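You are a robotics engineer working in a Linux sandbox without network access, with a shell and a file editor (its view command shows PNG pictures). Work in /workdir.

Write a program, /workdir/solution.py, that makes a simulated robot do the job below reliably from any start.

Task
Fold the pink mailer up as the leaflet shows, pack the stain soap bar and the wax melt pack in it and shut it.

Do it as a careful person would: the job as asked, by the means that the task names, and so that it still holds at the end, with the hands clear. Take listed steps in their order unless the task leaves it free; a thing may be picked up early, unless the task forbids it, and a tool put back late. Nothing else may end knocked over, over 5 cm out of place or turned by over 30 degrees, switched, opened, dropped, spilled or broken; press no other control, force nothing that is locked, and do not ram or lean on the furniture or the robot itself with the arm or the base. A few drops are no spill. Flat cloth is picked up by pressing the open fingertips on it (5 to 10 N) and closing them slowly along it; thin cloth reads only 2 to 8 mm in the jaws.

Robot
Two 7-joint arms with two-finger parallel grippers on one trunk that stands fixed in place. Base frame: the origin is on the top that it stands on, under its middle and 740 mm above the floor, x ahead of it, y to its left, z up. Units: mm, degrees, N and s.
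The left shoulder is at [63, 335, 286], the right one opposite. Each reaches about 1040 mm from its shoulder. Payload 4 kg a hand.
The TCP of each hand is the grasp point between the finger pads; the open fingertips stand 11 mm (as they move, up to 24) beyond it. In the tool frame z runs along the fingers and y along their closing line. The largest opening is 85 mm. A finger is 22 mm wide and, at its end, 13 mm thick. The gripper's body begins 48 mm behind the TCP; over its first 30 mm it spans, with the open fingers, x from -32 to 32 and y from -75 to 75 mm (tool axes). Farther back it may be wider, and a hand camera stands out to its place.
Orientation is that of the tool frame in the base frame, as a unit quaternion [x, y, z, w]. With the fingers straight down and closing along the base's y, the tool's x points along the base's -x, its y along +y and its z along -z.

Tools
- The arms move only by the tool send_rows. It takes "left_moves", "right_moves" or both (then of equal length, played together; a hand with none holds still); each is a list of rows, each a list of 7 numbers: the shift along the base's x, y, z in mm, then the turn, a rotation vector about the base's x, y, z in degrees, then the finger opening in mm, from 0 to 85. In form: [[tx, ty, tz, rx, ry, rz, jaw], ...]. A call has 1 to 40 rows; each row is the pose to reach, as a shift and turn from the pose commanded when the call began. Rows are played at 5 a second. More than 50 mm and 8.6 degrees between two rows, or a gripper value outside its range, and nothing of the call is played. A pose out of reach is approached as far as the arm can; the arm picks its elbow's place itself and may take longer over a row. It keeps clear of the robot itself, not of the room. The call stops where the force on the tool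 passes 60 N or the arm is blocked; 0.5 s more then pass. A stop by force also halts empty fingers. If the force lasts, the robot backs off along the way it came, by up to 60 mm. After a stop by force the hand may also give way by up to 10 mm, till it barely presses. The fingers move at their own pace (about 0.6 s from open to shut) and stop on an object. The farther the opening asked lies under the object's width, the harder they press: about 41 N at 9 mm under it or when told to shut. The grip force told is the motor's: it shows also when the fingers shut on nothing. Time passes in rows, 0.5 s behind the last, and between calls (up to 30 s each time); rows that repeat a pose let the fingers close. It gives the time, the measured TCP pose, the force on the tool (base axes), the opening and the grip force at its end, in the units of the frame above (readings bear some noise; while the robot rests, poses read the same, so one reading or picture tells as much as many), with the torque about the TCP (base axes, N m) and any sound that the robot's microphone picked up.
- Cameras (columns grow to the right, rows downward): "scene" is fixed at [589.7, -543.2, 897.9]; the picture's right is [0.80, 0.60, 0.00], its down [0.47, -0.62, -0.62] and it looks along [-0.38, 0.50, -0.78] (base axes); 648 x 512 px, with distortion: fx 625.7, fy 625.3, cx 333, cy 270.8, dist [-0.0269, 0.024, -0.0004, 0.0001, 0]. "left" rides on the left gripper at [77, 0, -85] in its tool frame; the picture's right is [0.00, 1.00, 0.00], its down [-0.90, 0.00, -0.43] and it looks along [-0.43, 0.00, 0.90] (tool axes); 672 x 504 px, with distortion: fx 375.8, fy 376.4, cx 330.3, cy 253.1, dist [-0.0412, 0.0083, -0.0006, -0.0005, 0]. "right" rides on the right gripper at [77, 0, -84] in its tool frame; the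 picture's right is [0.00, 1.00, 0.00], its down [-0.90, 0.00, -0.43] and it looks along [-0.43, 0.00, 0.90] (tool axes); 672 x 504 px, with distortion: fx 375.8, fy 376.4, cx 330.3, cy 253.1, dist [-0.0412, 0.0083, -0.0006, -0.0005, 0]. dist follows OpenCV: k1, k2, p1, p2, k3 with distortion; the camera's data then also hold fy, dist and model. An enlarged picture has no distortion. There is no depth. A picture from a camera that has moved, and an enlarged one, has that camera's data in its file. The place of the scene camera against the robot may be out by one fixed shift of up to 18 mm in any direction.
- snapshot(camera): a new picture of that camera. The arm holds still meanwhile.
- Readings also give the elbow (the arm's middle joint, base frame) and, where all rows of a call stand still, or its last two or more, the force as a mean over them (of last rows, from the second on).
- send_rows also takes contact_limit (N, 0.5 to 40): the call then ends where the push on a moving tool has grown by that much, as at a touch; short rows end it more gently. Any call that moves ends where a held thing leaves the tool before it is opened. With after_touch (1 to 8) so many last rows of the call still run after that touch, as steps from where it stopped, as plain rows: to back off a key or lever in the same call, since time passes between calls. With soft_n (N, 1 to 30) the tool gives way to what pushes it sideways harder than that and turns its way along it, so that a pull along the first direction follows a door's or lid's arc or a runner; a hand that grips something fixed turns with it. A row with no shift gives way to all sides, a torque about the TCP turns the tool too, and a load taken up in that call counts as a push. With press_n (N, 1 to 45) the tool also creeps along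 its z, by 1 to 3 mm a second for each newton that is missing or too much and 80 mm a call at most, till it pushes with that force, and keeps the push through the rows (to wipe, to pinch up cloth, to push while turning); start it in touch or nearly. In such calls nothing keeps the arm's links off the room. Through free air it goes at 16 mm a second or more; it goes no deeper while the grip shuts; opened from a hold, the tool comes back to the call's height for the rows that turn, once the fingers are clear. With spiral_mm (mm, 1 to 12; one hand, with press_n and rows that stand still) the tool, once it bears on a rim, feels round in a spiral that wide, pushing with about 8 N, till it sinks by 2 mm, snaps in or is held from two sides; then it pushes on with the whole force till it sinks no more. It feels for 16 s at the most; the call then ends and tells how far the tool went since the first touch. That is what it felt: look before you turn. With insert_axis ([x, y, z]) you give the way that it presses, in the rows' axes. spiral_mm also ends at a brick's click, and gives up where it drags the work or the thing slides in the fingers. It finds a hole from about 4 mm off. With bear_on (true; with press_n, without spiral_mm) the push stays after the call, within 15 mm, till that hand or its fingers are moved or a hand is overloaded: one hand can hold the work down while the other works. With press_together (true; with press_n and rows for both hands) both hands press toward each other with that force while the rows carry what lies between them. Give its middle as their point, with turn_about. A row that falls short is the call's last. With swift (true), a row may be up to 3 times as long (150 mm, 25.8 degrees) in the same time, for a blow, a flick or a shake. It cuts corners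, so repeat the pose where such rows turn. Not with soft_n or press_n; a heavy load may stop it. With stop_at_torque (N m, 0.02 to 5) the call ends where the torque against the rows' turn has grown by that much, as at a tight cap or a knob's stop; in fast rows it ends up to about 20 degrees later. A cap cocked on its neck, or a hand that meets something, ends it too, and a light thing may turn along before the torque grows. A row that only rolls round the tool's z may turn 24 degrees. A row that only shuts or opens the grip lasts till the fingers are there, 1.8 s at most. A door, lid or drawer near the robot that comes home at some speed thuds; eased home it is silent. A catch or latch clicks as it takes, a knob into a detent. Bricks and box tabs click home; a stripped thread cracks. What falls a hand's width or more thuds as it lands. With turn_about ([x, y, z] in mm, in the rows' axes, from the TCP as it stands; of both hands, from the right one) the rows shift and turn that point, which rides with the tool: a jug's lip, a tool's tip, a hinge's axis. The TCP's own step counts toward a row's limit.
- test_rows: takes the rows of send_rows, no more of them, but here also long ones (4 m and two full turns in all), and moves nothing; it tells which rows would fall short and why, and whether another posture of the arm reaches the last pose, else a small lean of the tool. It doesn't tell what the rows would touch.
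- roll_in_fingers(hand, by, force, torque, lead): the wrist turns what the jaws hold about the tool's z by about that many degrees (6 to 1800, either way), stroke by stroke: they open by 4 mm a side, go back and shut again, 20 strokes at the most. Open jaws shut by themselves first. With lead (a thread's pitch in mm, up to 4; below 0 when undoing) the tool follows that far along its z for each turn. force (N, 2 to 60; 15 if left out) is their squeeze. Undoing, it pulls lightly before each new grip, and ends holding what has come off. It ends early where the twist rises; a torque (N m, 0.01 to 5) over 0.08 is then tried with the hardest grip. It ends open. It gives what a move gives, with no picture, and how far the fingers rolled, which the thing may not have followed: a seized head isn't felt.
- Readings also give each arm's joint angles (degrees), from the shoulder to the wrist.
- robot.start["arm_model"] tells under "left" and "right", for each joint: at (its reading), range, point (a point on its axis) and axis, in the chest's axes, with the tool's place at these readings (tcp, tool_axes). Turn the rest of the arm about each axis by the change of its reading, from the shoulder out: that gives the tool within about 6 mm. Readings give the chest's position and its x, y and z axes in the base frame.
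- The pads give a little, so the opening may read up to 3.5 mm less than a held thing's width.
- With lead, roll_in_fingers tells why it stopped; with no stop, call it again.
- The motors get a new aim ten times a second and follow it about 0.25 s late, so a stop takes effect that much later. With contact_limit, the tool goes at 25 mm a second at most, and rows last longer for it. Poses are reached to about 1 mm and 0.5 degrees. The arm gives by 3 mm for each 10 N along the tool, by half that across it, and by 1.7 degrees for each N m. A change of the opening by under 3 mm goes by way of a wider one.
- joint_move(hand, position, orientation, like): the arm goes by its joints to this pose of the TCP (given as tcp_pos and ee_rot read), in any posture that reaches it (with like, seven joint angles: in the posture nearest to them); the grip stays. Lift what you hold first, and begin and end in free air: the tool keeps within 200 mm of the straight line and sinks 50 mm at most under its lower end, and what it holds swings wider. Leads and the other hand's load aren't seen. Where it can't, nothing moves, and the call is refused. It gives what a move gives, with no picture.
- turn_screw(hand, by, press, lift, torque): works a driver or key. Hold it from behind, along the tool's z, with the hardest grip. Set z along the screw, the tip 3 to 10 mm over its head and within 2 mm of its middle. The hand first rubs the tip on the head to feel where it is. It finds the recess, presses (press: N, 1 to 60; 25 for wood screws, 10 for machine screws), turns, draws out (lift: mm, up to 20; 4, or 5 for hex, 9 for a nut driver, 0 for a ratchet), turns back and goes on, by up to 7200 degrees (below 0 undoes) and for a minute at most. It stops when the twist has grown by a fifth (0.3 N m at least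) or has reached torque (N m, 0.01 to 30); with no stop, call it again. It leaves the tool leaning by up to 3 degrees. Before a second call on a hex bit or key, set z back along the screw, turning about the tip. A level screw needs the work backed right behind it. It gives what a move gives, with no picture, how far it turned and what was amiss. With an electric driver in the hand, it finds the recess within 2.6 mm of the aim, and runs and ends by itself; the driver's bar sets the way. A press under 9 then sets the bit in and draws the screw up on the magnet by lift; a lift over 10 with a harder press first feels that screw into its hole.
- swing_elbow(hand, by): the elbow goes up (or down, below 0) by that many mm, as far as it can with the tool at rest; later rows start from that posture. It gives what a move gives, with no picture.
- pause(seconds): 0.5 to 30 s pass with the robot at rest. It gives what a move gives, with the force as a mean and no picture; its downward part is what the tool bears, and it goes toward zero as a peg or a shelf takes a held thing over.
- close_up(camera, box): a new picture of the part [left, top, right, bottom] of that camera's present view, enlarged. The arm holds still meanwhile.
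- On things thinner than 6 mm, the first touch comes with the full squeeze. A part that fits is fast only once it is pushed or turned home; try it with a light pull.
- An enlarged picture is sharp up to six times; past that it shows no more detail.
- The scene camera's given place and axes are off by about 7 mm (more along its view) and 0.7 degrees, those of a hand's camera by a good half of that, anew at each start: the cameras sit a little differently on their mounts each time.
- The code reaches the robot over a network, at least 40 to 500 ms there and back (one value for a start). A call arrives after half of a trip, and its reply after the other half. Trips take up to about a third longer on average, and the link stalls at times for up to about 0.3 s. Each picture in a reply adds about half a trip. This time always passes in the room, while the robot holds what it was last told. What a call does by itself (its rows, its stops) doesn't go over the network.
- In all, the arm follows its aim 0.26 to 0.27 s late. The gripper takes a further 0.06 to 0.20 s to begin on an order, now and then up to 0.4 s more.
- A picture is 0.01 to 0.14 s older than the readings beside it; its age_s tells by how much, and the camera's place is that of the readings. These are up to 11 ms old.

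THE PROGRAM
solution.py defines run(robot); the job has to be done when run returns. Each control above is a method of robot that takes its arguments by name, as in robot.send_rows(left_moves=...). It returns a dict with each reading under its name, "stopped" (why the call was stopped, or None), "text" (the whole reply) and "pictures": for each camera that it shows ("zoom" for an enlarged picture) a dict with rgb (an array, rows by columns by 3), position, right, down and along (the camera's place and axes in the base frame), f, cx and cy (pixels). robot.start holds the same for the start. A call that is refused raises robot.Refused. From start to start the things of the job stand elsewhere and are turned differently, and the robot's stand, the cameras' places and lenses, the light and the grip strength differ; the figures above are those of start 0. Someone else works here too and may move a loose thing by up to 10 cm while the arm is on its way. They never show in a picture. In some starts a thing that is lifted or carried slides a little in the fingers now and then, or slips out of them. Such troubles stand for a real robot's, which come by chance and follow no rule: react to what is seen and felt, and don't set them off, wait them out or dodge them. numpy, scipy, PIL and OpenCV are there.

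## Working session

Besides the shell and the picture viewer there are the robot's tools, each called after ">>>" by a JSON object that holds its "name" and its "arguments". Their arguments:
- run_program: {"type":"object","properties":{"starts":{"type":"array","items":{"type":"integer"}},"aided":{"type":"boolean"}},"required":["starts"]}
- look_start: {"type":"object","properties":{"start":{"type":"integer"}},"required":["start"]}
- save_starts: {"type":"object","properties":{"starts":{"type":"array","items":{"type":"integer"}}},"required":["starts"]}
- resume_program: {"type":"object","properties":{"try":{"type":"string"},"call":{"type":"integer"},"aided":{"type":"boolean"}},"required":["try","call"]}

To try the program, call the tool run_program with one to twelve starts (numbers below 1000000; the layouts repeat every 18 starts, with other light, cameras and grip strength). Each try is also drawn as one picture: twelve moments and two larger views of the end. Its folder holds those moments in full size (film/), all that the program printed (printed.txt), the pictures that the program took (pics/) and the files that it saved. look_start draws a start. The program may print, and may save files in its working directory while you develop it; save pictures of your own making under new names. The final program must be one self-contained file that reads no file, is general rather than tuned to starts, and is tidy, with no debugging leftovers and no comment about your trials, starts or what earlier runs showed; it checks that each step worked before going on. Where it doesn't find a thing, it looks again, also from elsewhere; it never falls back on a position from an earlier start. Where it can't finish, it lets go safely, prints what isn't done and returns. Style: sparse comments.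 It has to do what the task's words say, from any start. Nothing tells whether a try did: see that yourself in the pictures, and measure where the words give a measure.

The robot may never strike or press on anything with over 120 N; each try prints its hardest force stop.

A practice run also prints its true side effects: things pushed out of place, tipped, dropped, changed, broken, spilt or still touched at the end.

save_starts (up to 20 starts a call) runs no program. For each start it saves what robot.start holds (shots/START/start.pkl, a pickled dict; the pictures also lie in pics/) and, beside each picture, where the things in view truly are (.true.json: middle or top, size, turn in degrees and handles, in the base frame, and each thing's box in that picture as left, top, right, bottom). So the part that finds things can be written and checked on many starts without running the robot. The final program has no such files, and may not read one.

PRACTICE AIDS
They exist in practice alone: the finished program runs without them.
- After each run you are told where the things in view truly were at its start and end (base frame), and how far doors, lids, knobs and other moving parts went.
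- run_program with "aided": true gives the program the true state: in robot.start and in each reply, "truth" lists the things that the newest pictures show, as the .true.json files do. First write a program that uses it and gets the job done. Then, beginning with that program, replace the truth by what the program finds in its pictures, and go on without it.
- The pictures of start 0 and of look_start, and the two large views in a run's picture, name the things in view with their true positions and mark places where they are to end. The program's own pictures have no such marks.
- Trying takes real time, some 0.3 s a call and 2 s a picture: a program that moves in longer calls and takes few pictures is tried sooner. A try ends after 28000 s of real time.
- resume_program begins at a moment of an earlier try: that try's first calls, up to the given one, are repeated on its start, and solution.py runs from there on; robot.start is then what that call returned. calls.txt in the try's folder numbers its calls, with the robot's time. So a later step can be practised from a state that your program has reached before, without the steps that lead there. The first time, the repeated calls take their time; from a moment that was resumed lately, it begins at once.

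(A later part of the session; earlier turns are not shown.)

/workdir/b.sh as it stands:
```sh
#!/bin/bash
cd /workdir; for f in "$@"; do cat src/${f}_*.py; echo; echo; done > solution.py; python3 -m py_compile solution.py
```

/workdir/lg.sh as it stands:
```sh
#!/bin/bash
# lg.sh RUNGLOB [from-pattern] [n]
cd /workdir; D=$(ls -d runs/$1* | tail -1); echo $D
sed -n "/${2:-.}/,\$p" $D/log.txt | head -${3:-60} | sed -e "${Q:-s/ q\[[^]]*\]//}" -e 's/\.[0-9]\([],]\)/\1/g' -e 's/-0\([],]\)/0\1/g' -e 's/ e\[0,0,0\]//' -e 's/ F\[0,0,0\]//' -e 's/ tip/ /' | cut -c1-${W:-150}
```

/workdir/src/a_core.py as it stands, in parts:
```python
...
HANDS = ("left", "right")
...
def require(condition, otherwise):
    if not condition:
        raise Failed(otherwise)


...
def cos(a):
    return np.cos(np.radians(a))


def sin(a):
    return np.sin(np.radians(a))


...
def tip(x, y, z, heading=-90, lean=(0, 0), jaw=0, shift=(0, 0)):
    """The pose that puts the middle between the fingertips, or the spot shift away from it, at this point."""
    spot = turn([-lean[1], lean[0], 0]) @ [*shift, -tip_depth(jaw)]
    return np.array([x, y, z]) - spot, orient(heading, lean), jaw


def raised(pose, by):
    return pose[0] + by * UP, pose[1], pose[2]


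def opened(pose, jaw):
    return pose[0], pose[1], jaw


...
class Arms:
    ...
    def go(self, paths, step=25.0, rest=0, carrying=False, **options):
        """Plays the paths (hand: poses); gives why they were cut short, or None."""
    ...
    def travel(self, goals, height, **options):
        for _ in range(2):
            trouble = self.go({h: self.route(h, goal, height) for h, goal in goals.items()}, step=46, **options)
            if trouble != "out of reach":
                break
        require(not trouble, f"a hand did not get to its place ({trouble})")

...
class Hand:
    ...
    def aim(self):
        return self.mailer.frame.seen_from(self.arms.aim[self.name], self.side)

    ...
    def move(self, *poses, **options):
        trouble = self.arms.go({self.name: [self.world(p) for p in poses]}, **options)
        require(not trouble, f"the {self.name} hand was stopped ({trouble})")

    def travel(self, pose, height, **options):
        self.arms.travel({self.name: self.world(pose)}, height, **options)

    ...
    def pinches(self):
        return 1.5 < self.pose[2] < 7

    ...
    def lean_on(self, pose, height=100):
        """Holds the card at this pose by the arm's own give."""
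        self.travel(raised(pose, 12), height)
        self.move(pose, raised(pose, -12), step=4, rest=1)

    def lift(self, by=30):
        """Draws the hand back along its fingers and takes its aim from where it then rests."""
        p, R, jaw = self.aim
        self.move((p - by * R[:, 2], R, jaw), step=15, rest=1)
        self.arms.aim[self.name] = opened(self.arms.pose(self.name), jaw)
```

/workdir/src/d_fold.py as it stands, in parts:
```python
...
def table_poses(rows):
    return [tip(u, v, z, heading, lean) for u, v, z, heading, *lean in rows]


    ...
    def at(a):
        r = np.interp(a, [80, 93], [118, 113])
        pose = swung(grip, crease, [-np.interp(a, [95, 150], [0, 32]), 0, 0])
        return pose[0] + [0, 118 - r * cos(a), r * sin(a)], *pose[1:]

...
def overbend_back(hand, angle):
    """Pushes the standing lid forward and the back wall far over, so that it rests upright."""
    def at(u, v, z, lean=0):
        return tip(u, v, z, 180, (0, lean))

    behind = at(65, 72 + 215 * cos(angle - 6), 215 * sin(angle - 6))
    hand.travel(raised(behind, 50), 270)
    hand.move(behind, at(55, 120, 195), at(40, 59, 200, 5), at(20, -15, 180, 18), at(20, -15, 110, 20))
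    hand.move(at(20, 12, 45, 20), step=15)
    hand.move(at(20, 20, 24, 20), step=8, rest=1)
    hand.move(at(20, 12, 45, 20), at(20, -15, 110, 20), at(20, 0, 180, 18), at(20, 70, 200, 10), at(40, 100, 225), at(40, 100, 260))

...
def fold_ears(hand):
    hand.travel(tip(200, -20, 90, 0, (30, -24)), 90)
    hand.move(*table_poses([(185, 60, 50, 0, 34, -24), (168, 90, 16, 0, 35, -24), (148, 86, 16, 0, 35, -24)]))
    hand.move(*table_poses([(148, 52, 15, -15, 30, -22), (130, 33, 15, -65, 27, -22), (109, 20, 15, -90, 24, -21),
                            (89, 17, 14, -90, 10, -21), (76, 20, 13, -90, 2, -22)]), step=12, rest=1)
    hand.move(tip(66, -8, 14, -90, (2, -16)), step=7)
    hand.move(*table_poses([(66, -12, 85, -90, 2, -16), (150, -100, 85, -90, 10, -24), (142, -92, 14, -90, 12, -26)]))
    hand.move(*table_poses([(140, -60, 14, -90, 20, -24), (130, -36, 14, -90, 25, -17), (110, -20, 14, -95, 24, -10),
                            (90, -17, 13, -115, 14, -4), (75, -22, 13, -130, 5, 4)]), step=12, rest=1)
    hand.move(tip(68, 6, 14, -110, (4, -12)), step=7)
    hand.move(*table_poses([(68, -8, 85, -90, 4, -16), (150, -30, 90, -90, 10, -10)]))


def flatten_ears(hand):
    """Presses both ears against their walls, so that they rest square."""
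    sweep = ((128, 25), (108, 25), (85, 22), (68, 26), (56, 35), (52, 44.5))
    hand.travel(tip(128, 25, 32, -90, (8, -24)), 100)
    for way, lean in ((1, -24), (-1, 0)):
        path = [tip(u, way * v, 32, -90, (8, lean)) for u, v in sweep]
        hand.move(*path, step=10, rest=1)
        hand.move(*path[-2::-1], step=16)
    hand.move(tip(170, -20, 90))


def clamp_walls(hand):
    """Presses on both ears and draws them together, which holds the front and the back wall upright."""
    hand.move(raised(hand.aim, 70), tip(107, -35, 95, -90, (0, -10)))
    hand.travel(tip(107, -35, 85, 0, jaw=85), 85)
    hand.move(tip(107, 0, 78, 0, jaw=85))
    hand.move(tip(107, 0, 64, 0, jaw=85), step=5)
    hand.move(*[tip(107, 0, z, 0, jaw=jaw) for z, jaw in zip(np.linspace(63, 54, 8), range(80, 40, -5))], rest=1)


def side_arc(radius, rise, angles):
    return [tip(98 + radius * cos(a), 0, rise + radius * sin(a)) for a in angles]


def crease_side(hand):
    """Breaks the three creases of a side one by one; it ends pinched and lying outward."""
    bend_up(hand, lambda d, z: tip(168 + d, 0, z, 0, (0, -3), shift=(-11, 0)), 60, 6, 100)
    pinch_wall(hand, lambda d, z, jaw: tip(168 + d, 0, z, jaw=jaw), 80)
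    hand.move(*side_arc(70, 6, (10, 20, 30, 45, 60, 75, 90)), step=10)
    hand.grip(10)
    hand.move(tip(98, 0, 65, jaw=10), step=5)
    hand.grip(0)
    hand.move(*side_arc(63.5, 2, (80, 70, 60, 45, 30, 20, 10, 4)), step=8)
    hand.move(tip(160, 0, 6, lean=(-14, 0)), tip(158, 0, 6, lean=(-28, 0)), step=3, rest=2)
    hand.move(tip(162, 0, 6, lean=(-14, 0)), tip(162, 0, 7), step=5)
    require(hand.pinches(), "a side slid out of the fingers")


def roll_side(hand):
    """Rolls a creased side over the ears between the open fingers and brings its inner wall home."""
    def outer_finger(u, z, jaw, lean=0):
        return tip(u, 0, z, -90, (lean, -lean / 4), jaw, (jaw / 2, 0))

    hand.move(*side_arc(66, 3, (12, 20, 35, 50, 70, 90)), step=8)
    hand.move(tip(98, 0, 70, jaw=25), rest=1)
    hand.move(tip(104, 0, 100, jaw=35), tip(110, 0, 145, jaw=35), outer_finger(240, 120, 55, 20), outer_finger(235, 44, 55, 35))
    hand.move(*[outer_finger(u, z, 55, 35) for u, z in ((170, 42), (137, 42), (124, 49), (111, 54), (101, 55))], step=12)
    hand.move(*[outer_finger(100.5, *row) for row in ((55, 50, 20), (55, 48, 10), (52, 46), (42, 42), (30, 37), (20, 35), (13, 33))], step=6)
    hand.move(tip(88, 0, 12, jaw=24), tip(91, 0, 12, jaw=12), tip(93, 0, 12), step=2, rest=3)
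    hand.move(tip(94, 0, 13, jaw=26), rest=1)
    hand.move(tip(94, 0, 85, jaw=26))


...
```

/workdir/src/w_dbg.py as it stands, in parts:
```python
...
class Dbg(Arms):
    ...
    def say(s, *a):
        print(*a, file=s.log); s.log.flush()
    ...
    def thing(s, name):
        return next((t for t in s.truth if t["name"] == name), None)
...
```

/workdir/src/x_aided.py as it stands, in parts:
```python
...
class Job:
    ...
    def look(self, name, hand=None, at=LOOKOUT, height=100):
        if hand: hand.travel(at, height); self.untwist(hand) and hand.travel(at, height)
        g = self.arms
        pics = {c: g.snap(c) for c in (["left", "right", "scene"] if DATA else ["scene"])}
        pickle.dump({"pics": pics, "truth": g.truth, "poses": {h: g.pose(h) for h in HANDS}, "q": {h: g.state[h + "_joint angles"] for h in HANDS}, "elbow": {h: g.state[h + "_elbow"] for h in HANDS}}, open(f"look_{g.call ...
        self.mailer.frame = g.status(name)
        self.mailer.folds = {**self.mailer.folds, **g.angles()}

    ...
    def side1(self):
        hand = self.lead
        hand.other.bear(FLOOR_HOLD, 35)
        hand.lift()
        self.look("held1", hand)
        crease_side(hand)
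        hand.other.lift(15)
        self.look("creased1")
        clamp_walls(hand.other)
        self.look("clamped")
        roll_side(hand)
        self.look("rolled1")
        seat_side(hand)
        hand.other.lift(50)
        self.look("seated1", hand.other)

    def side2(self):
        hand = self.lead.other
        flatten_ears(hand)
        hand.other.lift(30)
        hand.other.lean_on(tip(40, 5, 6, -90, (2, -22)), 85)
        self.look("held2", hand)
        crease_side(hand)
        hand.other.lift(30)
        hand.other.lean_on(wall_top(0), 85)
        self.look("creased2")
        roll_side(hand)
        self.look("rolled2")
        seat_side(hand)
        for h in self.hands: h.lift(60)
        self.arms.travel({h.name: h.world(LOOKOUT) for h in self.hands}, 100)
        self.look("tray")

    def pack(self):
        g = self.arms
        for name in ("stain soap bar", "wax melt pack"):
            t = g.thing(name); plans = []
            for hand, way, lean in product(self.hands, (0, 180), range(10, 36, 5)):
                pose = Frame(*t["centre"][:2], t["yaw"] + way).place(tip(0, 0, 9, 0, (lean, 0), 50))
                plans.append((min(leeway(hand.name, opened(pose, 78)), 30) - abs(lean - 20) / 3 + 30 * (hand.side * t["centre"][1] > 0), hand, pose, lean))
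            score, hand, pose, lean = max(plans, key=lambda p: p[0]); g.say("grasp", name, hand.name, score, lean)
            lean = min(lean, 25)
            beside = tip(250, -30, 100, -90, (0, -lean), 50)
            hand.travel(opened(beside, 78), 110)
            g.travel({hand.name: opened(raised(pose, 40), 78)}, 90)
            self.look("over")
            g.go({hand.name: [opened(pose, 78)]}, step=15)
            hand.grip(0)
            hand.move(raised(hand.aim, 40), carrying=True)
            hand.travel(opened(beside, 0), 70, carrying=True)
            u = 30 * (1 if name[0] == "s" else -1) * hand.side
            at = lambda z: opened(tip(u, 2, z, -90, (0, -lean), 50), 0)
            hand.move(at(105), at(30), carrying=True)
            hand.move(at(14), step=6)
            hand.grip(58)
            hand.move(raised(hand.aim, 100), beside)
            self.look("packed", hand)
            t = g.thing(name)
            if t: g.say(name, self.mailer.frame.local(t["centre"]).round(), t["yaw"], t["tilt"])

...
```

View /workdir/pics/maps.png

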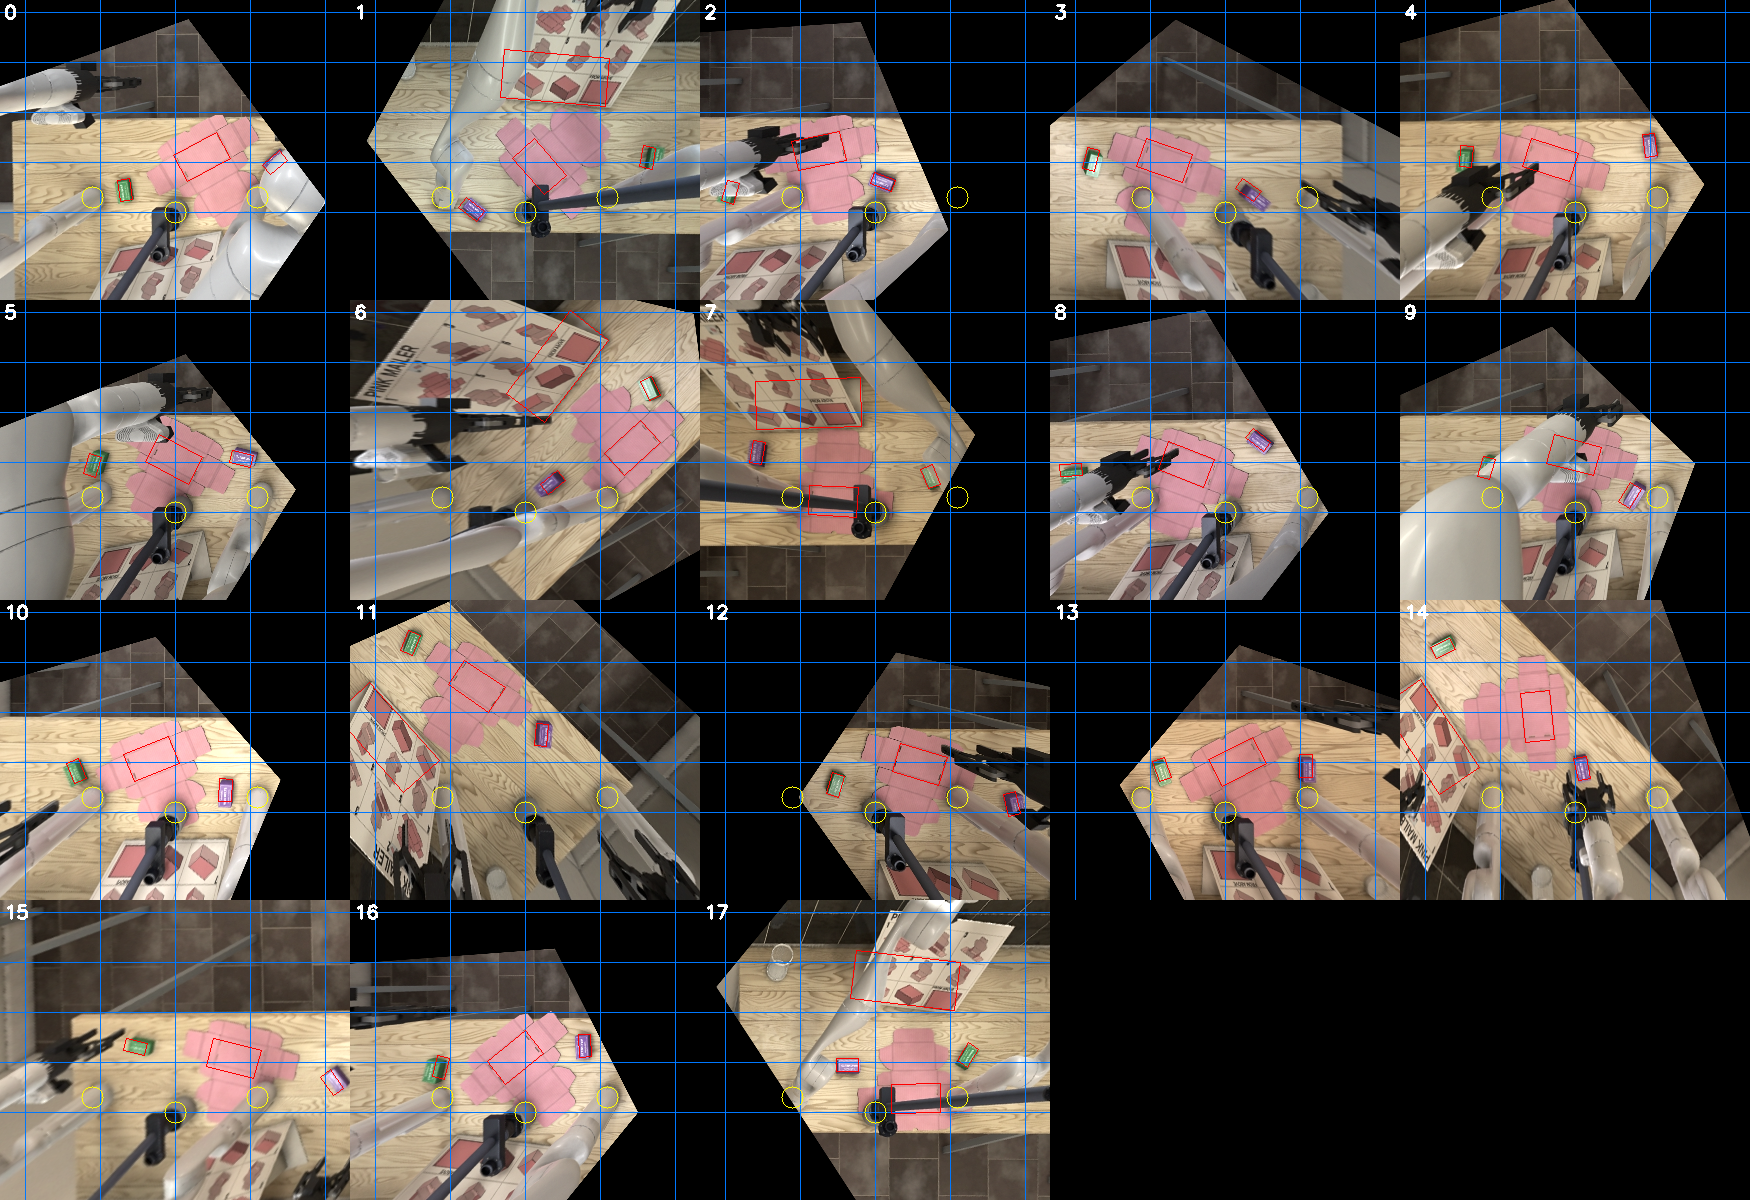

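```bash
cd /workdir && ./lg.sh 065_start0 '== held1' 48; ./lg.sh 065_start10 '== clamped' 40; ./lg.sh 065_start9 '== creased2' 60
```

```text
runs/065_start0
  == held1 #99 B=68 F=69 lbe=68 lfe=68 rfe=69 [300, 0] 88.9 tilt 0
#100 t176 l [249,-1,14] e[1,0,0] w0.0 
#101 t178 l [240,0,0] e[7,0,3] F[17,0,15] w0.0 
#102 t180 l [216,0,50] e[4,0,3] F[10,0,12] w0.0 ri=48 rt=6
#103 t182 l [247,0,2] e[1,0,0] w0.0 ri=20 rt=-0
#104 t186 l [174,-1,26] e[1,0,0] F[2,0,1] w0.0 ri=94 rt=12
#105 t187 l [227,1,90] e[1,0,0] w0.0 ri=45 rt=1
#106 t191 l [182,0,12] w69.9 
#107 t193 l [168,0,6] w3.0 ri=82 rt=7
#108 t196 l [98,-1,74] e[0,0,-1] F[2,0,-6] w3.0 ri=2 rt=-3 ro=90 rfe=90 rbe=90 F=66 B=65
#109 t198 l [98,-1,77] F[1,0,0] w10.5 ri=15 ro=86 rfe=88 rbe=88
#110 t199 l [98,-1,65] F[1,-1,1] w10.5 ri=13
#111 t205 l [98,0,65] F[1,0,0] w3.0 ri=3 ro=90 rfe=90 rbe=90
#112 t209 l [163,0,7] e[2,0,0] F[2,0,2] w4.5 ri=24 rt=64 ro=4 rfe=69 rbe=68
#113 t211 l [162,0,7] e[4,0,1] F[6,0,4] w3.1 rt=93 ro=1
#114 t212 l [163,0,7] e[1,0,0] F[4,0,2] w3.1 ri=20 rt=69
#115 t214 r [-45,-3,5] e[1,1,-13] F[1,0,3] w0.6 
  == creased1 #118 B=65 F=66 lbe=68 lfe=68 rbe=68 rfe=69 ri=21 rt=68 [300, 0] 89.2 tilt 0
#119 t216 r [-107,-36,92] e[0,0,-2] w0.6 ri=22 rt=67
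#120 t221 r [-108,-37,84] F[0,0,-1] w85.0 
#121 t222 r [-107,-1,77] w85.0 
#122 t223 r [-108,-3,65] e[-1,-1,1] F[0,0,6] w85.7 
#123 t254 r [-108,-3,55] e[-1,-1,1] F[0,0,6] w45.6 ri=24 rt=66 lw=-2 F=91 B=90
  == clamped #126 F=91 lbe=67 lfe=67 rbe=68 rfe=69 ri=24 rt=66 [300, 0] 88.9 tilt 0
#128 t259 l [98,-1,69] F[1,1,1] w2.9 ri=-8 rt=9 lfe=64 ro=89 lbe=64 rfe=89 rbe=89 L=-1
#129 t261 l [98,-1,70] F[1,0,0] w25.3 ri=6 rt=27 ro=78 rfe=86 rbe=87
#130 t264 l [211,-3,60] w55.2 ri=17 rt=35 ro=40 rfe=73 F=79 B=82 rbe=77
#131 t267 l [78,-3,71] F[1,0,0] w55.2 rt=44 ri=28 ro=88 rfe=89 rbe=89
#132 t270 l [83,-1,14] e[0,0,1] F[1,0,5] w34.0 ri=95 rt=59 rfe=92
#133 t273 l [95,-1,13] e[1,0,1] F[3,0,4] w8.9 ri=119 ro=90 rt=61 rfe=90 lfe=62 F=81
#134 t274 l [95,-1,13] F[-1,0,0] w26.1 ri=111 rt=59
#135 t275 l [77,-1,86] w26.3 ri=100 lfe=49 lbe=54 lo=11 lt=4 li=3
  == rolled1 #138 B=82 F=82 lbe=54 lfe=49 li=3 lo=11 lt=4 rfe=89 ri=100 ro=89 rt=58 [300, 16] 89.2 tilt 18
#139 t278 l [89,-10,79] e[0,1,-2] F[1,3,-2] w16.5 ri=120 rt=57 lfe=20 lo=0 lbe=42 lt=1 li=1 lw=-3
#140 t280 l [93,-10,57] e[0,1,0] F[0,3,0] w14.4 rt=61
#141 t282 r [-123,-15,105] e[-1,-1,1] F[0,-2,0] w44.9 lbe=24 lfe=42 lw=-11
#142 t285 r [-189,-28,120] w0.0 ri=118 lbe=50 lw=-1
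  == seated1 #145 F=82 lbe=50 lfe=42 rbe=90 rfe=90 ri=118 ro=90 rt=61 [291, 14] 90.0 tilt 23
###### side2 145
#146 t287 r [-133,12,36] e[0,0,3] F[0,-1,8] w0.0 ri=120 rt=59 lo=-16 lt=7 lbe=60 li=6
#147 t290 r [-67,18,35] e[-1,-3,3] F[-3,-8,8] w0.0 rt=53 lbe=145 lo=3 lt=1
#148 t292 r [-131,6,34] e[1,-2,2] F[1,-3,7] w0.0 rt=58 lo=-13 lt=5 lbe=71
#149 t296 r [-54,-41,34] e[0,1,1] F[-1,0,4] w0.0 rt=60 lo=-4 lbe=68 lt=0
#150 t298 r [-127,-31,34] e[1,0,2] F[0,-1,3] w0.0 lfe=21 lo=-16 li=0
#151 t300 r [-170,-18,90] e[0,1,0] w0.0 ri=119 lo=-4 lfe=42
#152 t301 l [97,-9,85] F[1,0,0] w9.1 
#153 t302 l [96,0,24] e[-1,1,5] F[2,3,16] w9.1 
#154 t304 l [95,-1,14] e[-1,0,20] F[4,4,50] w9.1 ri=114 rt=66
runs/065_start10
  == clamped #126 F=89 lbe=69 lfe=68 rbe=69 rfe=68 ri=30 rt=60 [300, -1] 88.9 tilt 0
#127 t266 l [98,-1,69] F[1,0,4] w2.8 ri=-20 rt=23 ro=88 rfe=89 rbe=89 L=-1
#128 t267 l [98,-1,70] w25.0 ri=-2 rt=37 ro=77
#129 t271 l [212,-2,60] w55.3 ri=6 rt=42 ro=38 B=88 rfe=84
#130 t274 l [79,-2,71] w55.6 rt=54 ri=19 ro=87 rfe=89
#131 t278 l [84,-1,13] F[0,0,1] w31.7 ri=61 ro=90 rt=96
#132 t281 l [95,-1,13] e[0,0,1] F[3,0,6] w9.1 ri=109 rt=71
#133 t282 l [95,-1,12] w26.2 ri=104 rt=75
#134 t283 l [95,-1,85] w26.2 
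  == rolled1 #137 lbe=69 lfe=69 rfe=90 ri=103 ro=90 rt=76 [299, -2] 88.9 tilt 0
#138 t286 l [95,-1,82] w0.0 
   SOUND 139 heard: click, click
#139 t289 l [93,0,70] e[-1,0,11] F[1,3,28] w0.0 rt=93 ri=88
#141 t292 r [-107,0,104] e[-1,0,0] w44.6 lbe=67 lfe=67
#142 t295 r [-190,-25,120] w0.0 
  == seated1 #145 B=88 F=90 lfe=67 rbe=90 rfe=90 ri=87 ro=90 rt=92 [299, -2] 88.9 tilt 0
###### side2 145
#146 t298 r [-128,24,32] w0.0 
#147 t302 r [-57,24,31] w0.0 lbe=153
#148 t304 r [-130,-4,32] w0.0 lfe=40 lbe=81
#149 t308 r [-58,-32,31] e[0,0,-1] w0.0 lfe=66
#150 t311 r [-132,-5,32] F[0,-1,-1] w0.0 lfe=50 lbe=74
#151 t312 r [-174,4,90] F[0,0,1] w0.0 
#152 t313 l [91,-15,96] e[-1,0,11] w0.0 
#153 t315 l [37,9,18] w0.0 
#154 t317 l [37,9,6] e[0,0,12] F[6,2,31] w0.0 
#155 t319 r [-195,2,120] w0.0 
  == held2 #158 B=89 F=90 lbe=74 rbe=90 ri=87 ro=90 rt=92 [307, 1] 94.8 tilt 0
#159 t324 r [-247,0,14] w0.0 
#160 t326 r [-240,-1,0] e[-8,-1,3] F[-17,1,14] w0.0 
#161 t328 r [-216,-1,50] e[-5,-1,2] F[-11,0,10] w0.0 li=47 lt=7
#162 t330 r [-246,1,1] w0.0 li=19 lt=-0
#163 t334 r [-172,0,25] F[-3,0,0] w0.0 li=98 lt=12
#164 t336 r [-226,-1,90] e[0,-1,0] w0.0 li=48 lt=1
#165 t340 r [-182,1,12] w70.7 
#166 t342 r [-168,0,6] F[-3,-1,0] w2.9 li=83 lt=7
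#167 t346 r [-153,-1,67] e[-38,2,-8] F[-2,0,-1] w2.9 li=-6 lt=79 lo=14 F=83 lfe=54 ri=96 rt=83
    ['stopped in row 14 (left hand): the force on the tool passed its limit at 61 N (the readings are from after the stop); the commanded pose is now 
FAILED the right hand was stopped (stopped in row 14 (left hand): the force on the tool passed its limit at 61 N (the readings are from after the stop
  == failed #170 B=89 F=83 lbe=74 lfe=54 li=-6 lo=13 lt=79 ri=96 ro=90 rt=83 [305, 16] 94.0 tilt 9
runs/065_start9
  == creased2 #180 F=85 lbe=90 lfe=89 li=26 lt=64 rfe=90 ri=88 ro=90 rt=93 [303, -4] 90.0 tilt 0
#181 t358 r [-99,0,69] F[-1,-1,1] w3.2 li=-10 lt=12 lo=88
#182 t359 r [-99,0,69] e[-1,0,0] F[-1,0,0] w25.2 li=5 lt=30 lo=77
#183 t362 r [-213,-1,59] w55.1 li=15 lt=37 lo=40
#184 t366 r [-78,-1,70] e[0,0,-1] F[-1,0,0] w55.4 lt=47 li=26 lo=88
#185 t369 r [-84,-1,12] e[0,-1,0] F[0,1,1] w32.8 li=64 lt=92
#186 t372 r [-95,0,13] e[-2,0,0] F[-2,0,6] w8.8 li=109 lo=90 lt=71
#187 t373 r [-94,0,12] e[0,0,-1] w26.5 li=106 lt=73
#188 t374 r [-95,-1,85] e[-1,0,0] w26.5 
  == rolled2 #191 lbe=90 lfe=90 li=106 lo=90 lt=73 rbe=90 rfe=90 ri=87 ro=90 rt=93 [303, -4] 89.7 tilt 0
#192 t377 r [-95,-1,82] e[0,-1,0] w0.1 
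   SOUND 193 heard: click, click
#193 t379 r [-94,0,70] e[0,0,12] F[-2,2,31] w0.1 lt=86 li=93
#194 t381 l [102,-25,112] F[0,1,1] w0.0 
#195 t382 r [-101,-20,113] e[-1,0,0] w0.1 
#196 t384 l [193,-26,120] e[2,0,0] w0.0 
#196 t384 r [-188,-18,121] e[0,0,1] w0.1 
  == tray #199 lbe=90 lfe=90 li=93 lo=90 lt=87 rbe=90 rfe=90 ri=87 ro=90 rt=92 [306, -6] 90.8 tilt 0
###### pack 199
grasp stain soap bar left 56.66666666666667 30
#200 t386 l [250,-33,105] e[0,0,-1] w78.3 
#201 t388 l [361,120,53] e[0,0,-2] w78.3 
  == over #204 B=87 F=85 T=-56 lfe=90 li=93 lo=90 lt=87 rbe=90 ro=90 [306, -6] 90.8 tilt 0
#205 t390 l [360,120,12] e[-1,0,-3] w78.3 
#206 t392 l [361,123,6] e[-1,0,-2] w50.1 
#207 t394 l [361,124,48] e[-1,0,0] F[-1,0,0] w50.1 
#208 t396 l [250,-31,99] F[1,0,0] w50.1 
#209 t399 l [28,5,29] e[-1,2,-1] F[0,1,-1] w50.1 
#210 t400 l [27,3,13] e[-1,0,0] w50.1 
#211 t401 l [23,3,15] e[-1,0,0] w58.1 
#212 t404 l [242,-30,99] e[-1,0,-1] w50.1 
#213 t406 l [183,-25,118] e[0,0,-1] w0.2 
  == packed #216 lbe=90 lfe=90 li=93 lo=90 lt=87 rbe=90 rfe=90 ri=88 ro=90 rt=92 [307, 0] 91.1 tilt 0
stain soap bar [26.  3. 13.] 1.0 0
grasp wax melt pack right 42.23332745969515 35
#217 t409 r [-250,-36,105] e[0,-2,-1] w78.2 
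#218 t415 r [-213,246,51] e[0,0,-4] w78.2 
  == over #221 B=87 F=85 T=-56 lbe=90 lt=87 rfe=90 ri=88 ro=90 rt=92 [307, 0] 91.1 tilt 0
#222 t417 r [-214,246,13] e[0,0,-1] F[1,0,0] w78.2 
#223 t419 r [-216,242,7] e[0,0,-1] w49.8 
#224 t421 r [-216,240,45] e[0,0,-1] w0.0 
    ['stopped in row 2 (right hand): the held thing left the tool; the commanded pose is now the measured one']
FAILED the right hand was stopped (stopped in row 2 (right hand): the held thing left the tool; the commanded pose is now the measured one)
  == failed #227 B=87 F=85 T=-56 lbe=90 lt=87 rfe=90 ri=88 ro=90 rt=92 [307, 0] 91.1 tilt 0
```

```bash
cd /workdir && python3 - <<'E'
import re
p='src/d_fold.py'; s=open(p).read()
s=s.replace('''    def at(u, v, z, lean=0):
        return tip(u, v, z, 180, (0, lean))

    behind = at(65, 72 + 215 * cos(angle - 6), 215 * sin(angle - 6))
    hand.travel(raised(behind, 50), 270)
    hand.move(behind, at(55, 120, 195), at(40, 59, 200, 5), at(20, -15, 180, 18), at(20, -15, 110, 20))
''','''    def at(u, v, z, lean=0):
        return tip(u, v, z, -90, (0, lean))

    edge = 59 + 234 * cos(angle), 234 * sin(angle)
    hand.travel(at(65, edge[0] + 30, edge[1] + 25), 270)
    hand.move(at(65, edge[0] + 30, edge[1] - 22))
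    hand.move(*[at(a, 70 + 234 * cos(b), 234 * sin(b) - 28) for a, b in np.linspace((65, angle), (40, 92), 5)],
              at(20, -15, 180, 18), at(20, -15, 110, 20), step=15)
''')
s=s.replace('''(89, 17, 14, -90, 10, -21), (76, 20, 13, -90, 2, -22)]), step=12, rest=1)
    hand.move(tip(66, -8, 14, -90, (2, -16)), step=7)
    hand.move(*table_poses([(66, -12, 85, -90, 2, -16),''','''(89, 17, 14, -90, 10, -21), (76, 20, 13, -90, 2, -22), (62, 31, 11, -90, 2, -22),
                            (54, 42, 9, -90, 2, -22), (52, 51, 8, -90, 2, -22)]), step=10, rest=1)
    hand.move(*table_poses([(50, 30, 12, -90, 2, -22), (58, -4, 14, -90, 2, -16)]), step=10)
    hand.move(*table_poses([(58, -12, 85, -90, 2, -16),''')
s=s.replace('''(75, -22, 13, -130, 5, 4)]), step=12, rest=1)
    hand.move(tip(68, 6, 14, -110, (4, -12)), step=7)
    hand.move(*table_poses([(68, -8, 85, -90, 4, -16), (150, -30, 90, -90, 10, -10)]))''','''(75, -22, 13, -115, 5, 4), (62, -32, 11, -100, 4, 4),
                            (54, -42, 9, -90, 4, 4), (52, -50, 8, -90, 4, 4)]), step=10, rest=1)
    hand.move(*table_poses([(50, -30, 12, -90, 4, 0), (58, 4, 14, -90, 4, -12)]), step=10)
    hand.move(*table_poses([(58, -8, 100, -90, 4, -16), (150, -30, 100, -90, 10, -10)]))''')
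s=s.replace('''    hand.move(raised(hand.aim, 70), tip(107, -35, 95, -90, (0, -10)))
    hand.travel(tip(107, -35, 85, 0, jaw=85), 85)
    hand.move(tip(107, 0, 78, 0, jaw=85))
    hand.move(tip(107, 0, 64, 0, jaw=85), step=5)
    hand.move(*[tip(107, 0, z, 0, jaw=jaw) for z, jaw in zip(np.linspace(63, 54, 8), range(80, 40, -5))], rest=1)
''','''    def at(z, jaw, v=0):
        return tip(92, v, z, 0, (15, 0), jaw)

    hand.travel(at(95, 85, -20), 95)
    hand.move(at(84, 85))
    hand.move(at(72, 85), *[at(z, jaw) for z, jaw in zip(np.linspace(69, 53, 9), range(80, 35, -5))], step=5, rest=1)
''')
s=s.replace('''    require(hand.pinches(), "a side slid out of the fingers")

''','''    require(hand.pinches(), "a side slid out of the fingers")
    hand.move(*side_arc(66, 3, (12, 20, 35, 50, 70, 90)), step=8)
    hand.move(tip(98, 0, 70, jaw=25), rest=1)
    hand.move(tip(104, 0, 100, jaw=35), tip(110, 0, 145, jaw=35), tip(215, -10, 125, -90, (15, -8), 55))

''')
s=s.replace('''    hand.move(*side_arc(66, 3, (12, 20, 35, 50, 70, 90)), step=8)
    hand.move(tip(98, 0, 70, jaw=25), rest=1)
    hand.move(tip(104, 0, 100, jaw=35), tip(110, 0, 145, jaw=35), outer_finger(240, 120, 55, 20), outer_finger(235, 44, 55, 35))
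''','''    hand.travel(outer_finger(235, 44, 55, 35), 120)
''')
s=s.replace('''    hand.move(tip(94, 0, 13, jaw=26), rest=1)
    hand.move(tip(94, 0, 85, jaw=26))''','''    hand.move(tip(92, 0, 13, jaw=26), tip(86, 0, 14, jaw=44), rest=1)
    hand.move(tip(86, 0, 90, jaw=44))''')
s=s.replace('it ends pinched and lying outward','it ends half raised')
open(p,'w').write(s)
p='src/x_aided.py'; s=open(p).read()
s=s.replace('''        hand.other.lift(15)
        self.look("creased1")
        clamp_walls''','''        hand.other.lift(90)
        self.look("creased1")
        clamp_walls''')
s=s.replace('''        flatten_ears(hand)
        hand.other.lift(30)
        hand.other.lean_on(tip(40, 5, 6, -90, (2, -22)), 85)
        self.look("held2", hand)
''','''        hand.other.lift(30)
        hand.other.lean_on(tip(40, 5, 6, -90, (2, -22)), 85)
        self.look("held2", hand)
''')
s=s.replace('''        for name in ("stain soap bar", "wax melt pack"):
            t = g.thing(name); plans = []
''','''        for name in ("stain soap bar", "wax melt pack"):
            for _ in range(3):
                try: self.pack1(name); break
                except Failed as e:
                    g.say("RETRY", e); g.go({h: [opened(raised(g.aim[h], 60), 78)] for h in HANDS}); self.look("slipped")

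    def pack1(self, name):
            g = self.arms
            t = g.thing(name); plans = []
''')
open(p,'w').write(s)
E
./b.sh a d w x && python3 dev/fake.py 10 | tail -30
```

```text
call 16 right leeway -15 d 286 [ -79.  -17. -179.] go travel
calls 206 clock 448
```

>>> {"name": "run_program", "arguments": {"starts": [0,4,9,10], "aided": true}}

```text
start 0: the program ran to its end; ended at 23 s after 16 calls; force stops 1, the hardest at 60 N; side effects: gift box is still touched; picture: runs/066_start0/film.png
truly, at the start (base frame, mm): pink mailer middle [222.0, -108.0, 2.0], turned 119.0 degrees; stain soap bar middle [91.0, 199.0, 10.0], turned 8.0 degrees; pink mailer inside top [218.0, -110.0, 3.0], turned 119.0 degrees; wax melt pack middle [199.0, -401.0, 10.0], turned 131.0 degrees; pink mailer left front ear middle [358.0, -171.0, 2.0], turned to -0.0 degrees (shut 90.0, open 0.0); pink mailer front wall middle [301.0, -65.0, 2.0], turned to 0.0 degrees (shut 90.0, open 0.0); pink mailer left inner wall middle [318.0, -283.0, 2.0], turned to 0.0 degrees (shut 90.0, open 0.0); pink mailer right front ear middle [241.0, 41.0, 2.0], turned to -0.0 degrees (shut 90.0, open 0.0); pink mailer left outer wall middle [284.0, -222.0, 2.0], turned to -0.0 degrees (shut 90.0, open 0.0); pink mailer left wall top middle [301.0, -253.0, 2.0], turned to 0.0 degrees (shut 90.0, open 0.0)
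truly, at the end (base frame, mm): pink mailer middle [218.0, -110.0, 2.0], turned 118.0 degrees; stain soap bar middle [91.0, 199.0, 10.0], turned 8.0 degrees; pink mailer inside top [215.0, -112.0, 3.0], turned 118.0 degrees; wax melt pack middle [199.0, -401.0, 10.0], turned 131.0 degrees; pink mailer front wall middle [298.0, -68.0, 2.0], turned to 1.1 degrees (shut 90.0, open 0.0); pink mailer back wall middle [138.0, -152.0, 2.0], turned to 0.0 degrees (shut 90.0, open 0.0); pink mailer right outer wall middle [158.0, 5.0, 2.0], turned to 0.0 degrees (shut 90.0, open 0.0); pink mailer left front ear middle [353.0, -176.0, 2.0], turned to 0.2 degrees (shut 90.0, open 0.0); pink mailer right back ear middle [83.0, -44.0, 2.0], turned to 0.0 degrees (shut 90.0, open 0.0); pink mailer right wall top middle [141.0, 36.0, 2.0], turned to -0.0 degrees (shut 90.0, open 0.0); pink mailer right front ear middle [241.0, 39.0, 2.0], turned to 0.0 degrees (shut 90.0, open 0.0); pink mailer lid middle [59.0, -194.0, 2.0], turned to -0.0 degrees (shut 90.0, open 0.0); pink mailer right inner wall middle [125.0, 66.0, 2.0], turned to -0.0 degrees (shut 90.0, open 0.0); pink mailer left outer wall middle [279.0, -225.0, 2.0], turned to 0.3 degrees (shut 90.0, open 0.0); pink mailer left back ear middle [196.0, -259.0, 2.0], turned to 0.0 degrees (shut 90.0, open 0.0); pink mailer right lid wing middle [7.0, -96.0, 2.0], turned to 0.0 degrees (shut 90.0, open 0.0)
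truly, parts that move: pink mailer left front ear turns from 90 (shut) to 0 (open) degrees: -0 at the start, -0 to 0.2 on the way, 0.2 at the end; pink mailer front wall turns from 90 (shut) to 0 (open) degrees: 0 at the start, 0 to 1.1 on the way, 1.1 at the end; pink mailer left inner wall turns from 90 (shut) to 0 (open) degrees: 0 at the start, 0 to 0 on the way, 0 at the end; pink mailer right front ear turns from 90 (shut) to 0 (open) degrees: -0 at the start, -0 to -0 on the way, 0 at the end; pink mailer left outer wall turns from 90 (shut) to 0 (open) degrees: -0 at the start, -0 to 0.3 on the way, 0.3 at the end; pink mailer left wall top turns from 90 (shut) to 0 (open) degrees: 0 at the start, 0 to 0 on the way, -0 at the end; pink mailer right inner wall turns from 90 (shut) to 0 (open) degrees: 0 at the start, 0 to 0 on the way, -0 at the end; pink mailer right wall top turns from 90 (shut) to 0 (open) degrees: 0 at the start, 0 to 0 on the way, -0 at the end
FAILED front the right hand was stopped (stopped in row 3 (left hand): the force on the tool passed its limit at 60 N (the readings are from after the stop); the commanded pose is now the measured one)

start 4: the program ran to its end; ended at 22 s after 16 calls; force stops 1, the hardest at 60 N; side effects: gift box is still touched; picture: runs/066_start4/film.png
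truly, at the start (base frame, mm): pink mailer middle [209.0, 98.0, 2.0], turned 72.0 degrees; stain soap bar middle [224.0, 435.0, 10.0], turned 175.0 degrees; pink mailer inside top [205.0, 99.0, 3.0], turned 72.0 degrees; wax melt pack middle [269.0, -300.0, 10.0], turned -173.0 degrees; pink mailer left front ear middle [258.0, -44.0, 2.0], turned to -0.0 degrees (shut 90.0, open 0.0); pink mailer front wall middle [295.0, 71.0, 2.0], turned to 0.0 degrees (shut 90.0, open 0.0); pink mailer left outer wall middle [170.0, -26.0, 2.0], turned to -0.0 degrees (shut 90.0, open 0.0); pink mailer left wall top middle [159.0, -59.0, 2.0], turned to 0.0 degrees (shut 90.0, open 0.0); pink mailer right front ear middle [331.0, 187.0, 2.0], turned to -0.0 degrees (shut 90.0, open 0.0); pink mailer left inner wall middle [149.0, -92.0, 2.0], turned to 0.0 degrees (shut 90.0, open 0.0); pink mailer right inner wall middle [269.0, 288.0, 2.0], turned to 0.0 degrees (shut 90.0, open 0.0); pink mailer right outer wall middle [248.0, 222.0, 2.0], turned to -0.0 degrees (shut 90.0, open 0.0); pink mailer right wall top middle [259.0, 255.0, 2.0], turned to 0.0 degrees (shut 90.0, open 0.0); pink mailer left back ear middle [88.0, 9.0, 2.0], turned to 0.0 degrees (shut 90.0, open 0.0); pink mailer back wall middle [123.0, 125.0, 2.0], turned to -0.0 degrees (shut 90.0, open 0.0)
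truly, at the end (base frame, mm): pink mailer middle [205.0, 100.0, 2.0], turned 73.0 degrees; stain soap bar middle [224.0, 435.0, 10.0], turned 175.0 degrees; pink mailer inside top [201.0, 102.0, 3.0], turned 73.0 degrees; wax melt pack middle [269.0, -300.0, 10.0], turned -173.0 degrees; pink mailer front wall middle [292.0, 75.0, 2.0], turned to 1.0 degrees (shut 90.0, open 0.0); pink mailer back wall middle [118.0, 126.0, 2.0], turned to 0.0 degrees (shut 90.0, open 0.0); pink mailer left outer wall middle [168.0, -24.0, 2.0], turned to 0.0 degrees (shut 90.0, open 0.0); pink mailer right front ear middle [325.0, 191.0, 2.0], turned to 0.0 degrees (shut 90.0, open 0.0); pink mailer left back ear middle [85.0, 10.0, 2.0], turned to 0.0 degrees (shut 90.0, open 0.0); pink mailer left wall top middle [158.0, -58.0, 2.0], turned to -0.0 degrees (shut 90.0, open 0.0); pink mailer left front ear middle [256.0, -41.0, 2.0], turned to 0.0 degrees (shut 90.0, open 0.0); pink mailer lid middle [33.0, 152.0, 2.0], turned to -0.0 degrees (shut 90.0, open 0.0); pink mailer left inner wall middle [148.0, -90.0, 2.0], turned to -0.0 degrees (shut 90.0, open 0.0); pink mailer right outer wall middle [242.0, 225.0, 2.0], turned to 0.3 degrees (shut 90.0, open 0.0); pink mailer left lid wing middle [1.0, 46.0, 2.0], turned to 0.0 degrees (shut 90.0, open 0.0); pink mailer right back ear middle [154.0, 242.0, 2.0], turned to 0.0 degrees (shut 90.0, open 0.0)
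truly, parts that move: pink mailer left front ear turns from 90 (shut) to 0 (open) degrees: -0 at the start, -0 to -0 on the way, 0 at the end; pink mailer front wall turns from 90 (shut) to 0 (open) degrees: 0 at the start, 0 to 1 on the way, 1 at the end; pink mailer left outer wall turns from 90 (shut) to 0 (open) degrees: -0 at the start, -0 to -0 on the way, 0 at the end; pink mailer left wall top turns from 90 (shut) to 0 (open) degrees: 0 at the start, 0 to 0 on the way, -0 at the end; pink mailer right front ear turns from 90 (shut) to 0 (open) degrees: -0 at the start, -0 to -0 on the way, 0 at the end; pink mailer left inner wall turns from 90 (shut) to 0 (open) degrees: 0 at the start, 0 to 0 on the way, -0 at the end; pink mailer right inner wall turns from 90 (shut) to 0 (open) degrees: 0 at the start, 0 to 0 on the way, 0 at the end; pink mailer right outer wall turns from 90 (shut) to 0 (open) degrees: -0 at the start, -0 to 0.3 on the way, 0.3 at the end
FAILED front the left hand was stopped (stopped in row 3 (right hand): the force on the tool passed its limit at 60 N (the readings are from after the stop); the commanded pose is now the measured one)

start 9: the program ran to its end; ended at 330 s after 167 calls; force stops 0; side effects: gift box right front ear is still touched; gift box right back ear is still touched; gift box right inner is still touched; picture: runs/066_start9/film.png
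truly, at the start (base frame, mm): pink mailer middle [229.0, 4.0, 2.0], turned 75.0 degrees; stain soap bar middle [178.0, 354.0, 10.0], turned -17.0 degrees; wax melt pack middle [69.0, -220.0, 10.0], turned -32.0 degrees; pink mailer left front ear middle [283.0, -136.0, 2.0], turned to -0.0 degrees (shut 90.0, open 0.0); pink mailer front wall middle [316.0, -20.0, 2.0], turned to 0.0 degrees (shut 90.0, open 0.0); pink mailer right inner wall middle [281.0, 196.0, 2.0], turned to 0.0 degrees (shut 90.0, open 0.0); pink mailer right wall top middle [272.0, 163.0, 2.0], turned to 0.0 degrees (shut 90.0, open 0.0); pink mailer right front ear middle [346.0, 97.0, 2.0], turned to -0.0 degrees (shut 90.0, open 0.0); pink mailer left outer wall middle [195.0, -122.0, 2.0], turned to -0.0 degrees (shut 90.0, open 0.0); pink mailer left wall top middle [186.0, -155.0, 2.0], turned to 0.0 degrees (shut 90.0, open 0.0); pink mailer left inner wall middle [177.0, -188.0, 2.0], turned to 0.0 degrees (shut 90.0, open 0.0); pink mailer right outer wall middle [263.0, 129.0, 2.0], turned to -0.0 degrees (shut 90.0, open 0.0)
truly, at the end (base frame, mm): pink mailer middle [288.0, -130.0, 4.0], turned 87.0 degrees; pink mailer inside top [285.0, -130.0, 5.0], turned 87.0 degrees; wax melt pack middle [69.0, -220.0, 10.0], turned -32.0 degrees; pink mailer left inner wall middle [278.0, -318.0, 32.0], turned to 45.6 degrees (shut 90.0, open 0.0); pink mailer right inner wall middle [296.0, 2.0, 6.0], turned to 113.6 degrees (shut 90.0, open 0.0); pink mailer right outer wall middle [296.0, 0.0, 1.0], turned to 1.4 degrees (shut 90.0, open 0.0); pink mailer left wall top middle [279.0, -295.0, 9.0], turned to 1.3 degrees (shut 90.0, open 0.0); pink mailer right front ear middle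 [339.0, -40.0, 39.0], turned to 96.6 degrees (shut 90.0, open 0.0); pink mailer right back ear middle [251.0, -34.0, 38.0], turned to 93.8 degrees (shut 90.0, open 0.0); pink mailer left outer wall middle [281.0, -260.0, 7.0], turned to 0.8 degrees (shut 90.0, open 0.0); pink mailer right wall top middle [298.0, 32.0, 5.0], turned to 69.5 degrees (shut 90.0, open 0.0); pink mailer left front ear middle [328.0, -227.0, 44.0], turned to 90.3 degrees (shut 90.0, open 0.0); pink mailer left back ear middle [240.0, -222.0, 43.0], turned to 90.1 degrees (shut 90.0, open 0.0); pink mailer front wall middle [359.0, -134.0, 33.0], turned to 69.0 degrees (shut 90.0, open 0.0); pink mailer back wall middle [220.0, -126.0, 34.0], turned to 72.6 degrees (shut 90.0, open 0.0); pink mailer right lid wing middle [199.0, -12.0, 117.0], turned to 0.1 degrees (shut 90.0, open 0.0)
truly, parts that move: pink mailer left front ear turns from 90 (shut) to 0 (open) degrees: -0 at the start, -9.5 to 172 on the way, 90.3 at the end; pink mailer front wall turns from 90 (shut) to 0 (open) degrees: 0 at the start, -1 to 142.8 on the way, 69 at the end; pink mailer right inner wall turns from 90 (shut) to 0 (open) degrees: 0 at the start, 0 to 121.7 on the way, 113.6 at the end; pink mailer right wall top turns from 90 (shut) to 0 (open) degrees: 0 at the start, -3.2 to 99.8 on the way, 69.5 at the end; pink mailer right front ear turns from 90 (shut) to 0 (open) degrees: -0 at the start, -9.6 to 172 on the way, 96.6 at the end; pink mailer left outer wall turns from 90 (shut) to 0 (open) degrees: -0 at the start, -0.5 to 0.8 on the way, 0.8 at the end; pink mailer left wall top turns from 90 (shut) to 0 (open) degrees: 0 at the start, -1.2 to 12.1 on the way, 1.3 at the end; pink mailer left inner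 wall turns from 90 (shut) to 0 (open) degrees: 0 at the start, 0 to 93.3 on the way, 45.6 at the end
FAILED side2 a hand did not get to its place (out of reach)

start 10: the program ran to its end; ended at 183 s after 89 calls; force stops 1, the hardest at 60 N; side effects: gift box left front ear is still touched; gift box right side is still touched; picture: runs/066_start10/film.png
truly, at the start (base frame, mm): pink mailer middle [214.0, 93.0, 2.0], turned 112.0 degrees; stain soap bar middle [166.0, 394.0, 10.0], turned -157.0 degrees; pink mailer inside top [210.0, 92.0, 3.0], turned 112.0 degrees; wax melt pack middle [89.0, -202.0, 10.0], turned -3.0 degrees; pink mailer left front ear middle [343.0, 15.0, 2.0], turned to -0.0 degrees (shut 90.0, open 0.0); pink mailer front wall middle [298.0, 128.0, 2.0], turned to 0.0 degrees (shut 90.0, open 0.0); pink mailer left outer wall middle [264.0, -27.0, 2.0], turned to -0.0 degrees (shut 90.0, open 0.0); pink mailer left wall top middle [277.0, -59.0, 2.0], turned to 0.0 degrees (shut 90.0, open 0.0); pink mailer left inner wall middle [290.0, -91.0, 2.0], turned to 0.0 degrees (shut 90.0, open 0.0); pink mailer left back ear middle [178.0, -53.0, 2.0], turned to 0.0 degrees (shut 90.0, open 0.0); pink mailer right front ear middle [250.0, 239.0, 2.0], turned to -0.0 degrees (shut 90.0, open 0.0); pink mailer back wall middle [130.0, 59.0, 2.0], turned to -0.0 degrees (shut 90.0, open 0.0); pink mailer right outer wall middle [165.0, 213.0, 2.0], turned to -0.0 degrees (shut 90.0, open 0.0); pink mailer right wall top middle [151.0, 246.0, 2.0], turned to 0.0 degrees (shut 90.0, open 0.0); pink mailer left lid wing middle [90.0, -77.0, 2.0], turned to 0.0 degrees (shut 90.0, open 0.0)
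truly, at the end (base frame, mm): pink mailer middle [261.0, 50.0, 2.0], turned 77.0 degrees; stain soap bar middle [166.0, 394.0, 10.0], turned -157.0 degrees; pink mailer inside top [257.0, 51.0, 3.0], turned 77.0 degrees; wax melt pack middle [89.0, -202.0, 10.0], turned -3.0 degrees; pink mailer right wall top middle [299.0, 210.0, 2.0], turned to 1.2 degrees (shut 90.0, open 0.0); pink mailer right outer wall middle [291.0, 176.0, 2.0], turned to -0.0 degrees (shut 90.0, open 0.0); pink mailer left front ear middle [286.0, -76.0, 35.0], turned to 35.4 degrees (shut 90.0, open 0.0); pink mailer right inner wall middle [307.0, 244.0, 3.0], turned to 0.6 degrees (shut 90.0, open 0.0); pink mailer right front ear middle [324.0, 132.0, 38.0], turned to 90.8 degrees (shut 90.0, open 0.0); pink mailer right back ear middle [231.0, 154.0, 41.0], turned to 90.8 degrees (shut 90.0, open 0.0); pink mailer left outer wall middle [231.0, -77.0, 2.0], turned to 0.0 degrees (shut 90.0, open 0.0); pink mailer left wall top middle [223.0, -111.0, 2.0], turned to 0.5 degrees (shut 90.0, open 0.0); pink mailer left inner wall middle [215.0, -144.0, 2.0], turned to 0.9 degrees (shut 90.0, open 0.0); pink mailer front wall middle [327.0, 34.0, 32.0], turned to 73.9 degrees (shut 90.0, open 0.0); pink mailer left back ear middle [188.0, -30.0, 41.0], turned to 91.0 degrees (shut 90.0, open 0.0); pink mailer right lid wing middle [165.0, 186.0, 104.0], turned to 0.1 degrees (shut 90.0, open 0.0)
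truly, parts that move: pink mailer left front ear turns from 90 (shut) to 0 (open) degrees: -0 at the start, -10.4 to 36.6 on the way, 35.4 at the end; pink mailer front wall turns from 90 (shut) to 0 (open) degrees: 0 at the start, -1.8 to 143.2 on the way, 73.9 at the end; pink mailer left outer wall turns from 90 (shut) to 0 (open) degrees: -0 at the start, -0.2 to 0.6 on the way, 0 at the end; pink mailer left wall top turns from 90 (shut) to 0 (open) degrees: 0 at the start, -1.2 to 0.5 on the way, 0.5 at the end; pink mailer left inner wall turns from 90 (shut) to 0 (open) degrees: 0 at the start, 0 to 1.4 on the way, 0.9 at the end; pink mailer left back ear turns from 90 (shut) to 0 (open) degrees: 0 at the start, -13.9 to 172 on the way, 91 at the end; pink mailer right front ear turns from 90 (shut) to 0 (open) degrees: -0 at the start, -10.4 to 172 on the way, 90.8 at the end; pink mailer back wall turns from 90 (shut) to 0 (open) degrees: -0 at the start, -0 to 144.3 on the way, 53.6 at the end
FAILED ears the right hand was stopped (stopped in row 16 (left hand): the force on the tool passed its limit at 60 N (the readings are from after the stop); the commanded pose is now the measured one)
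```

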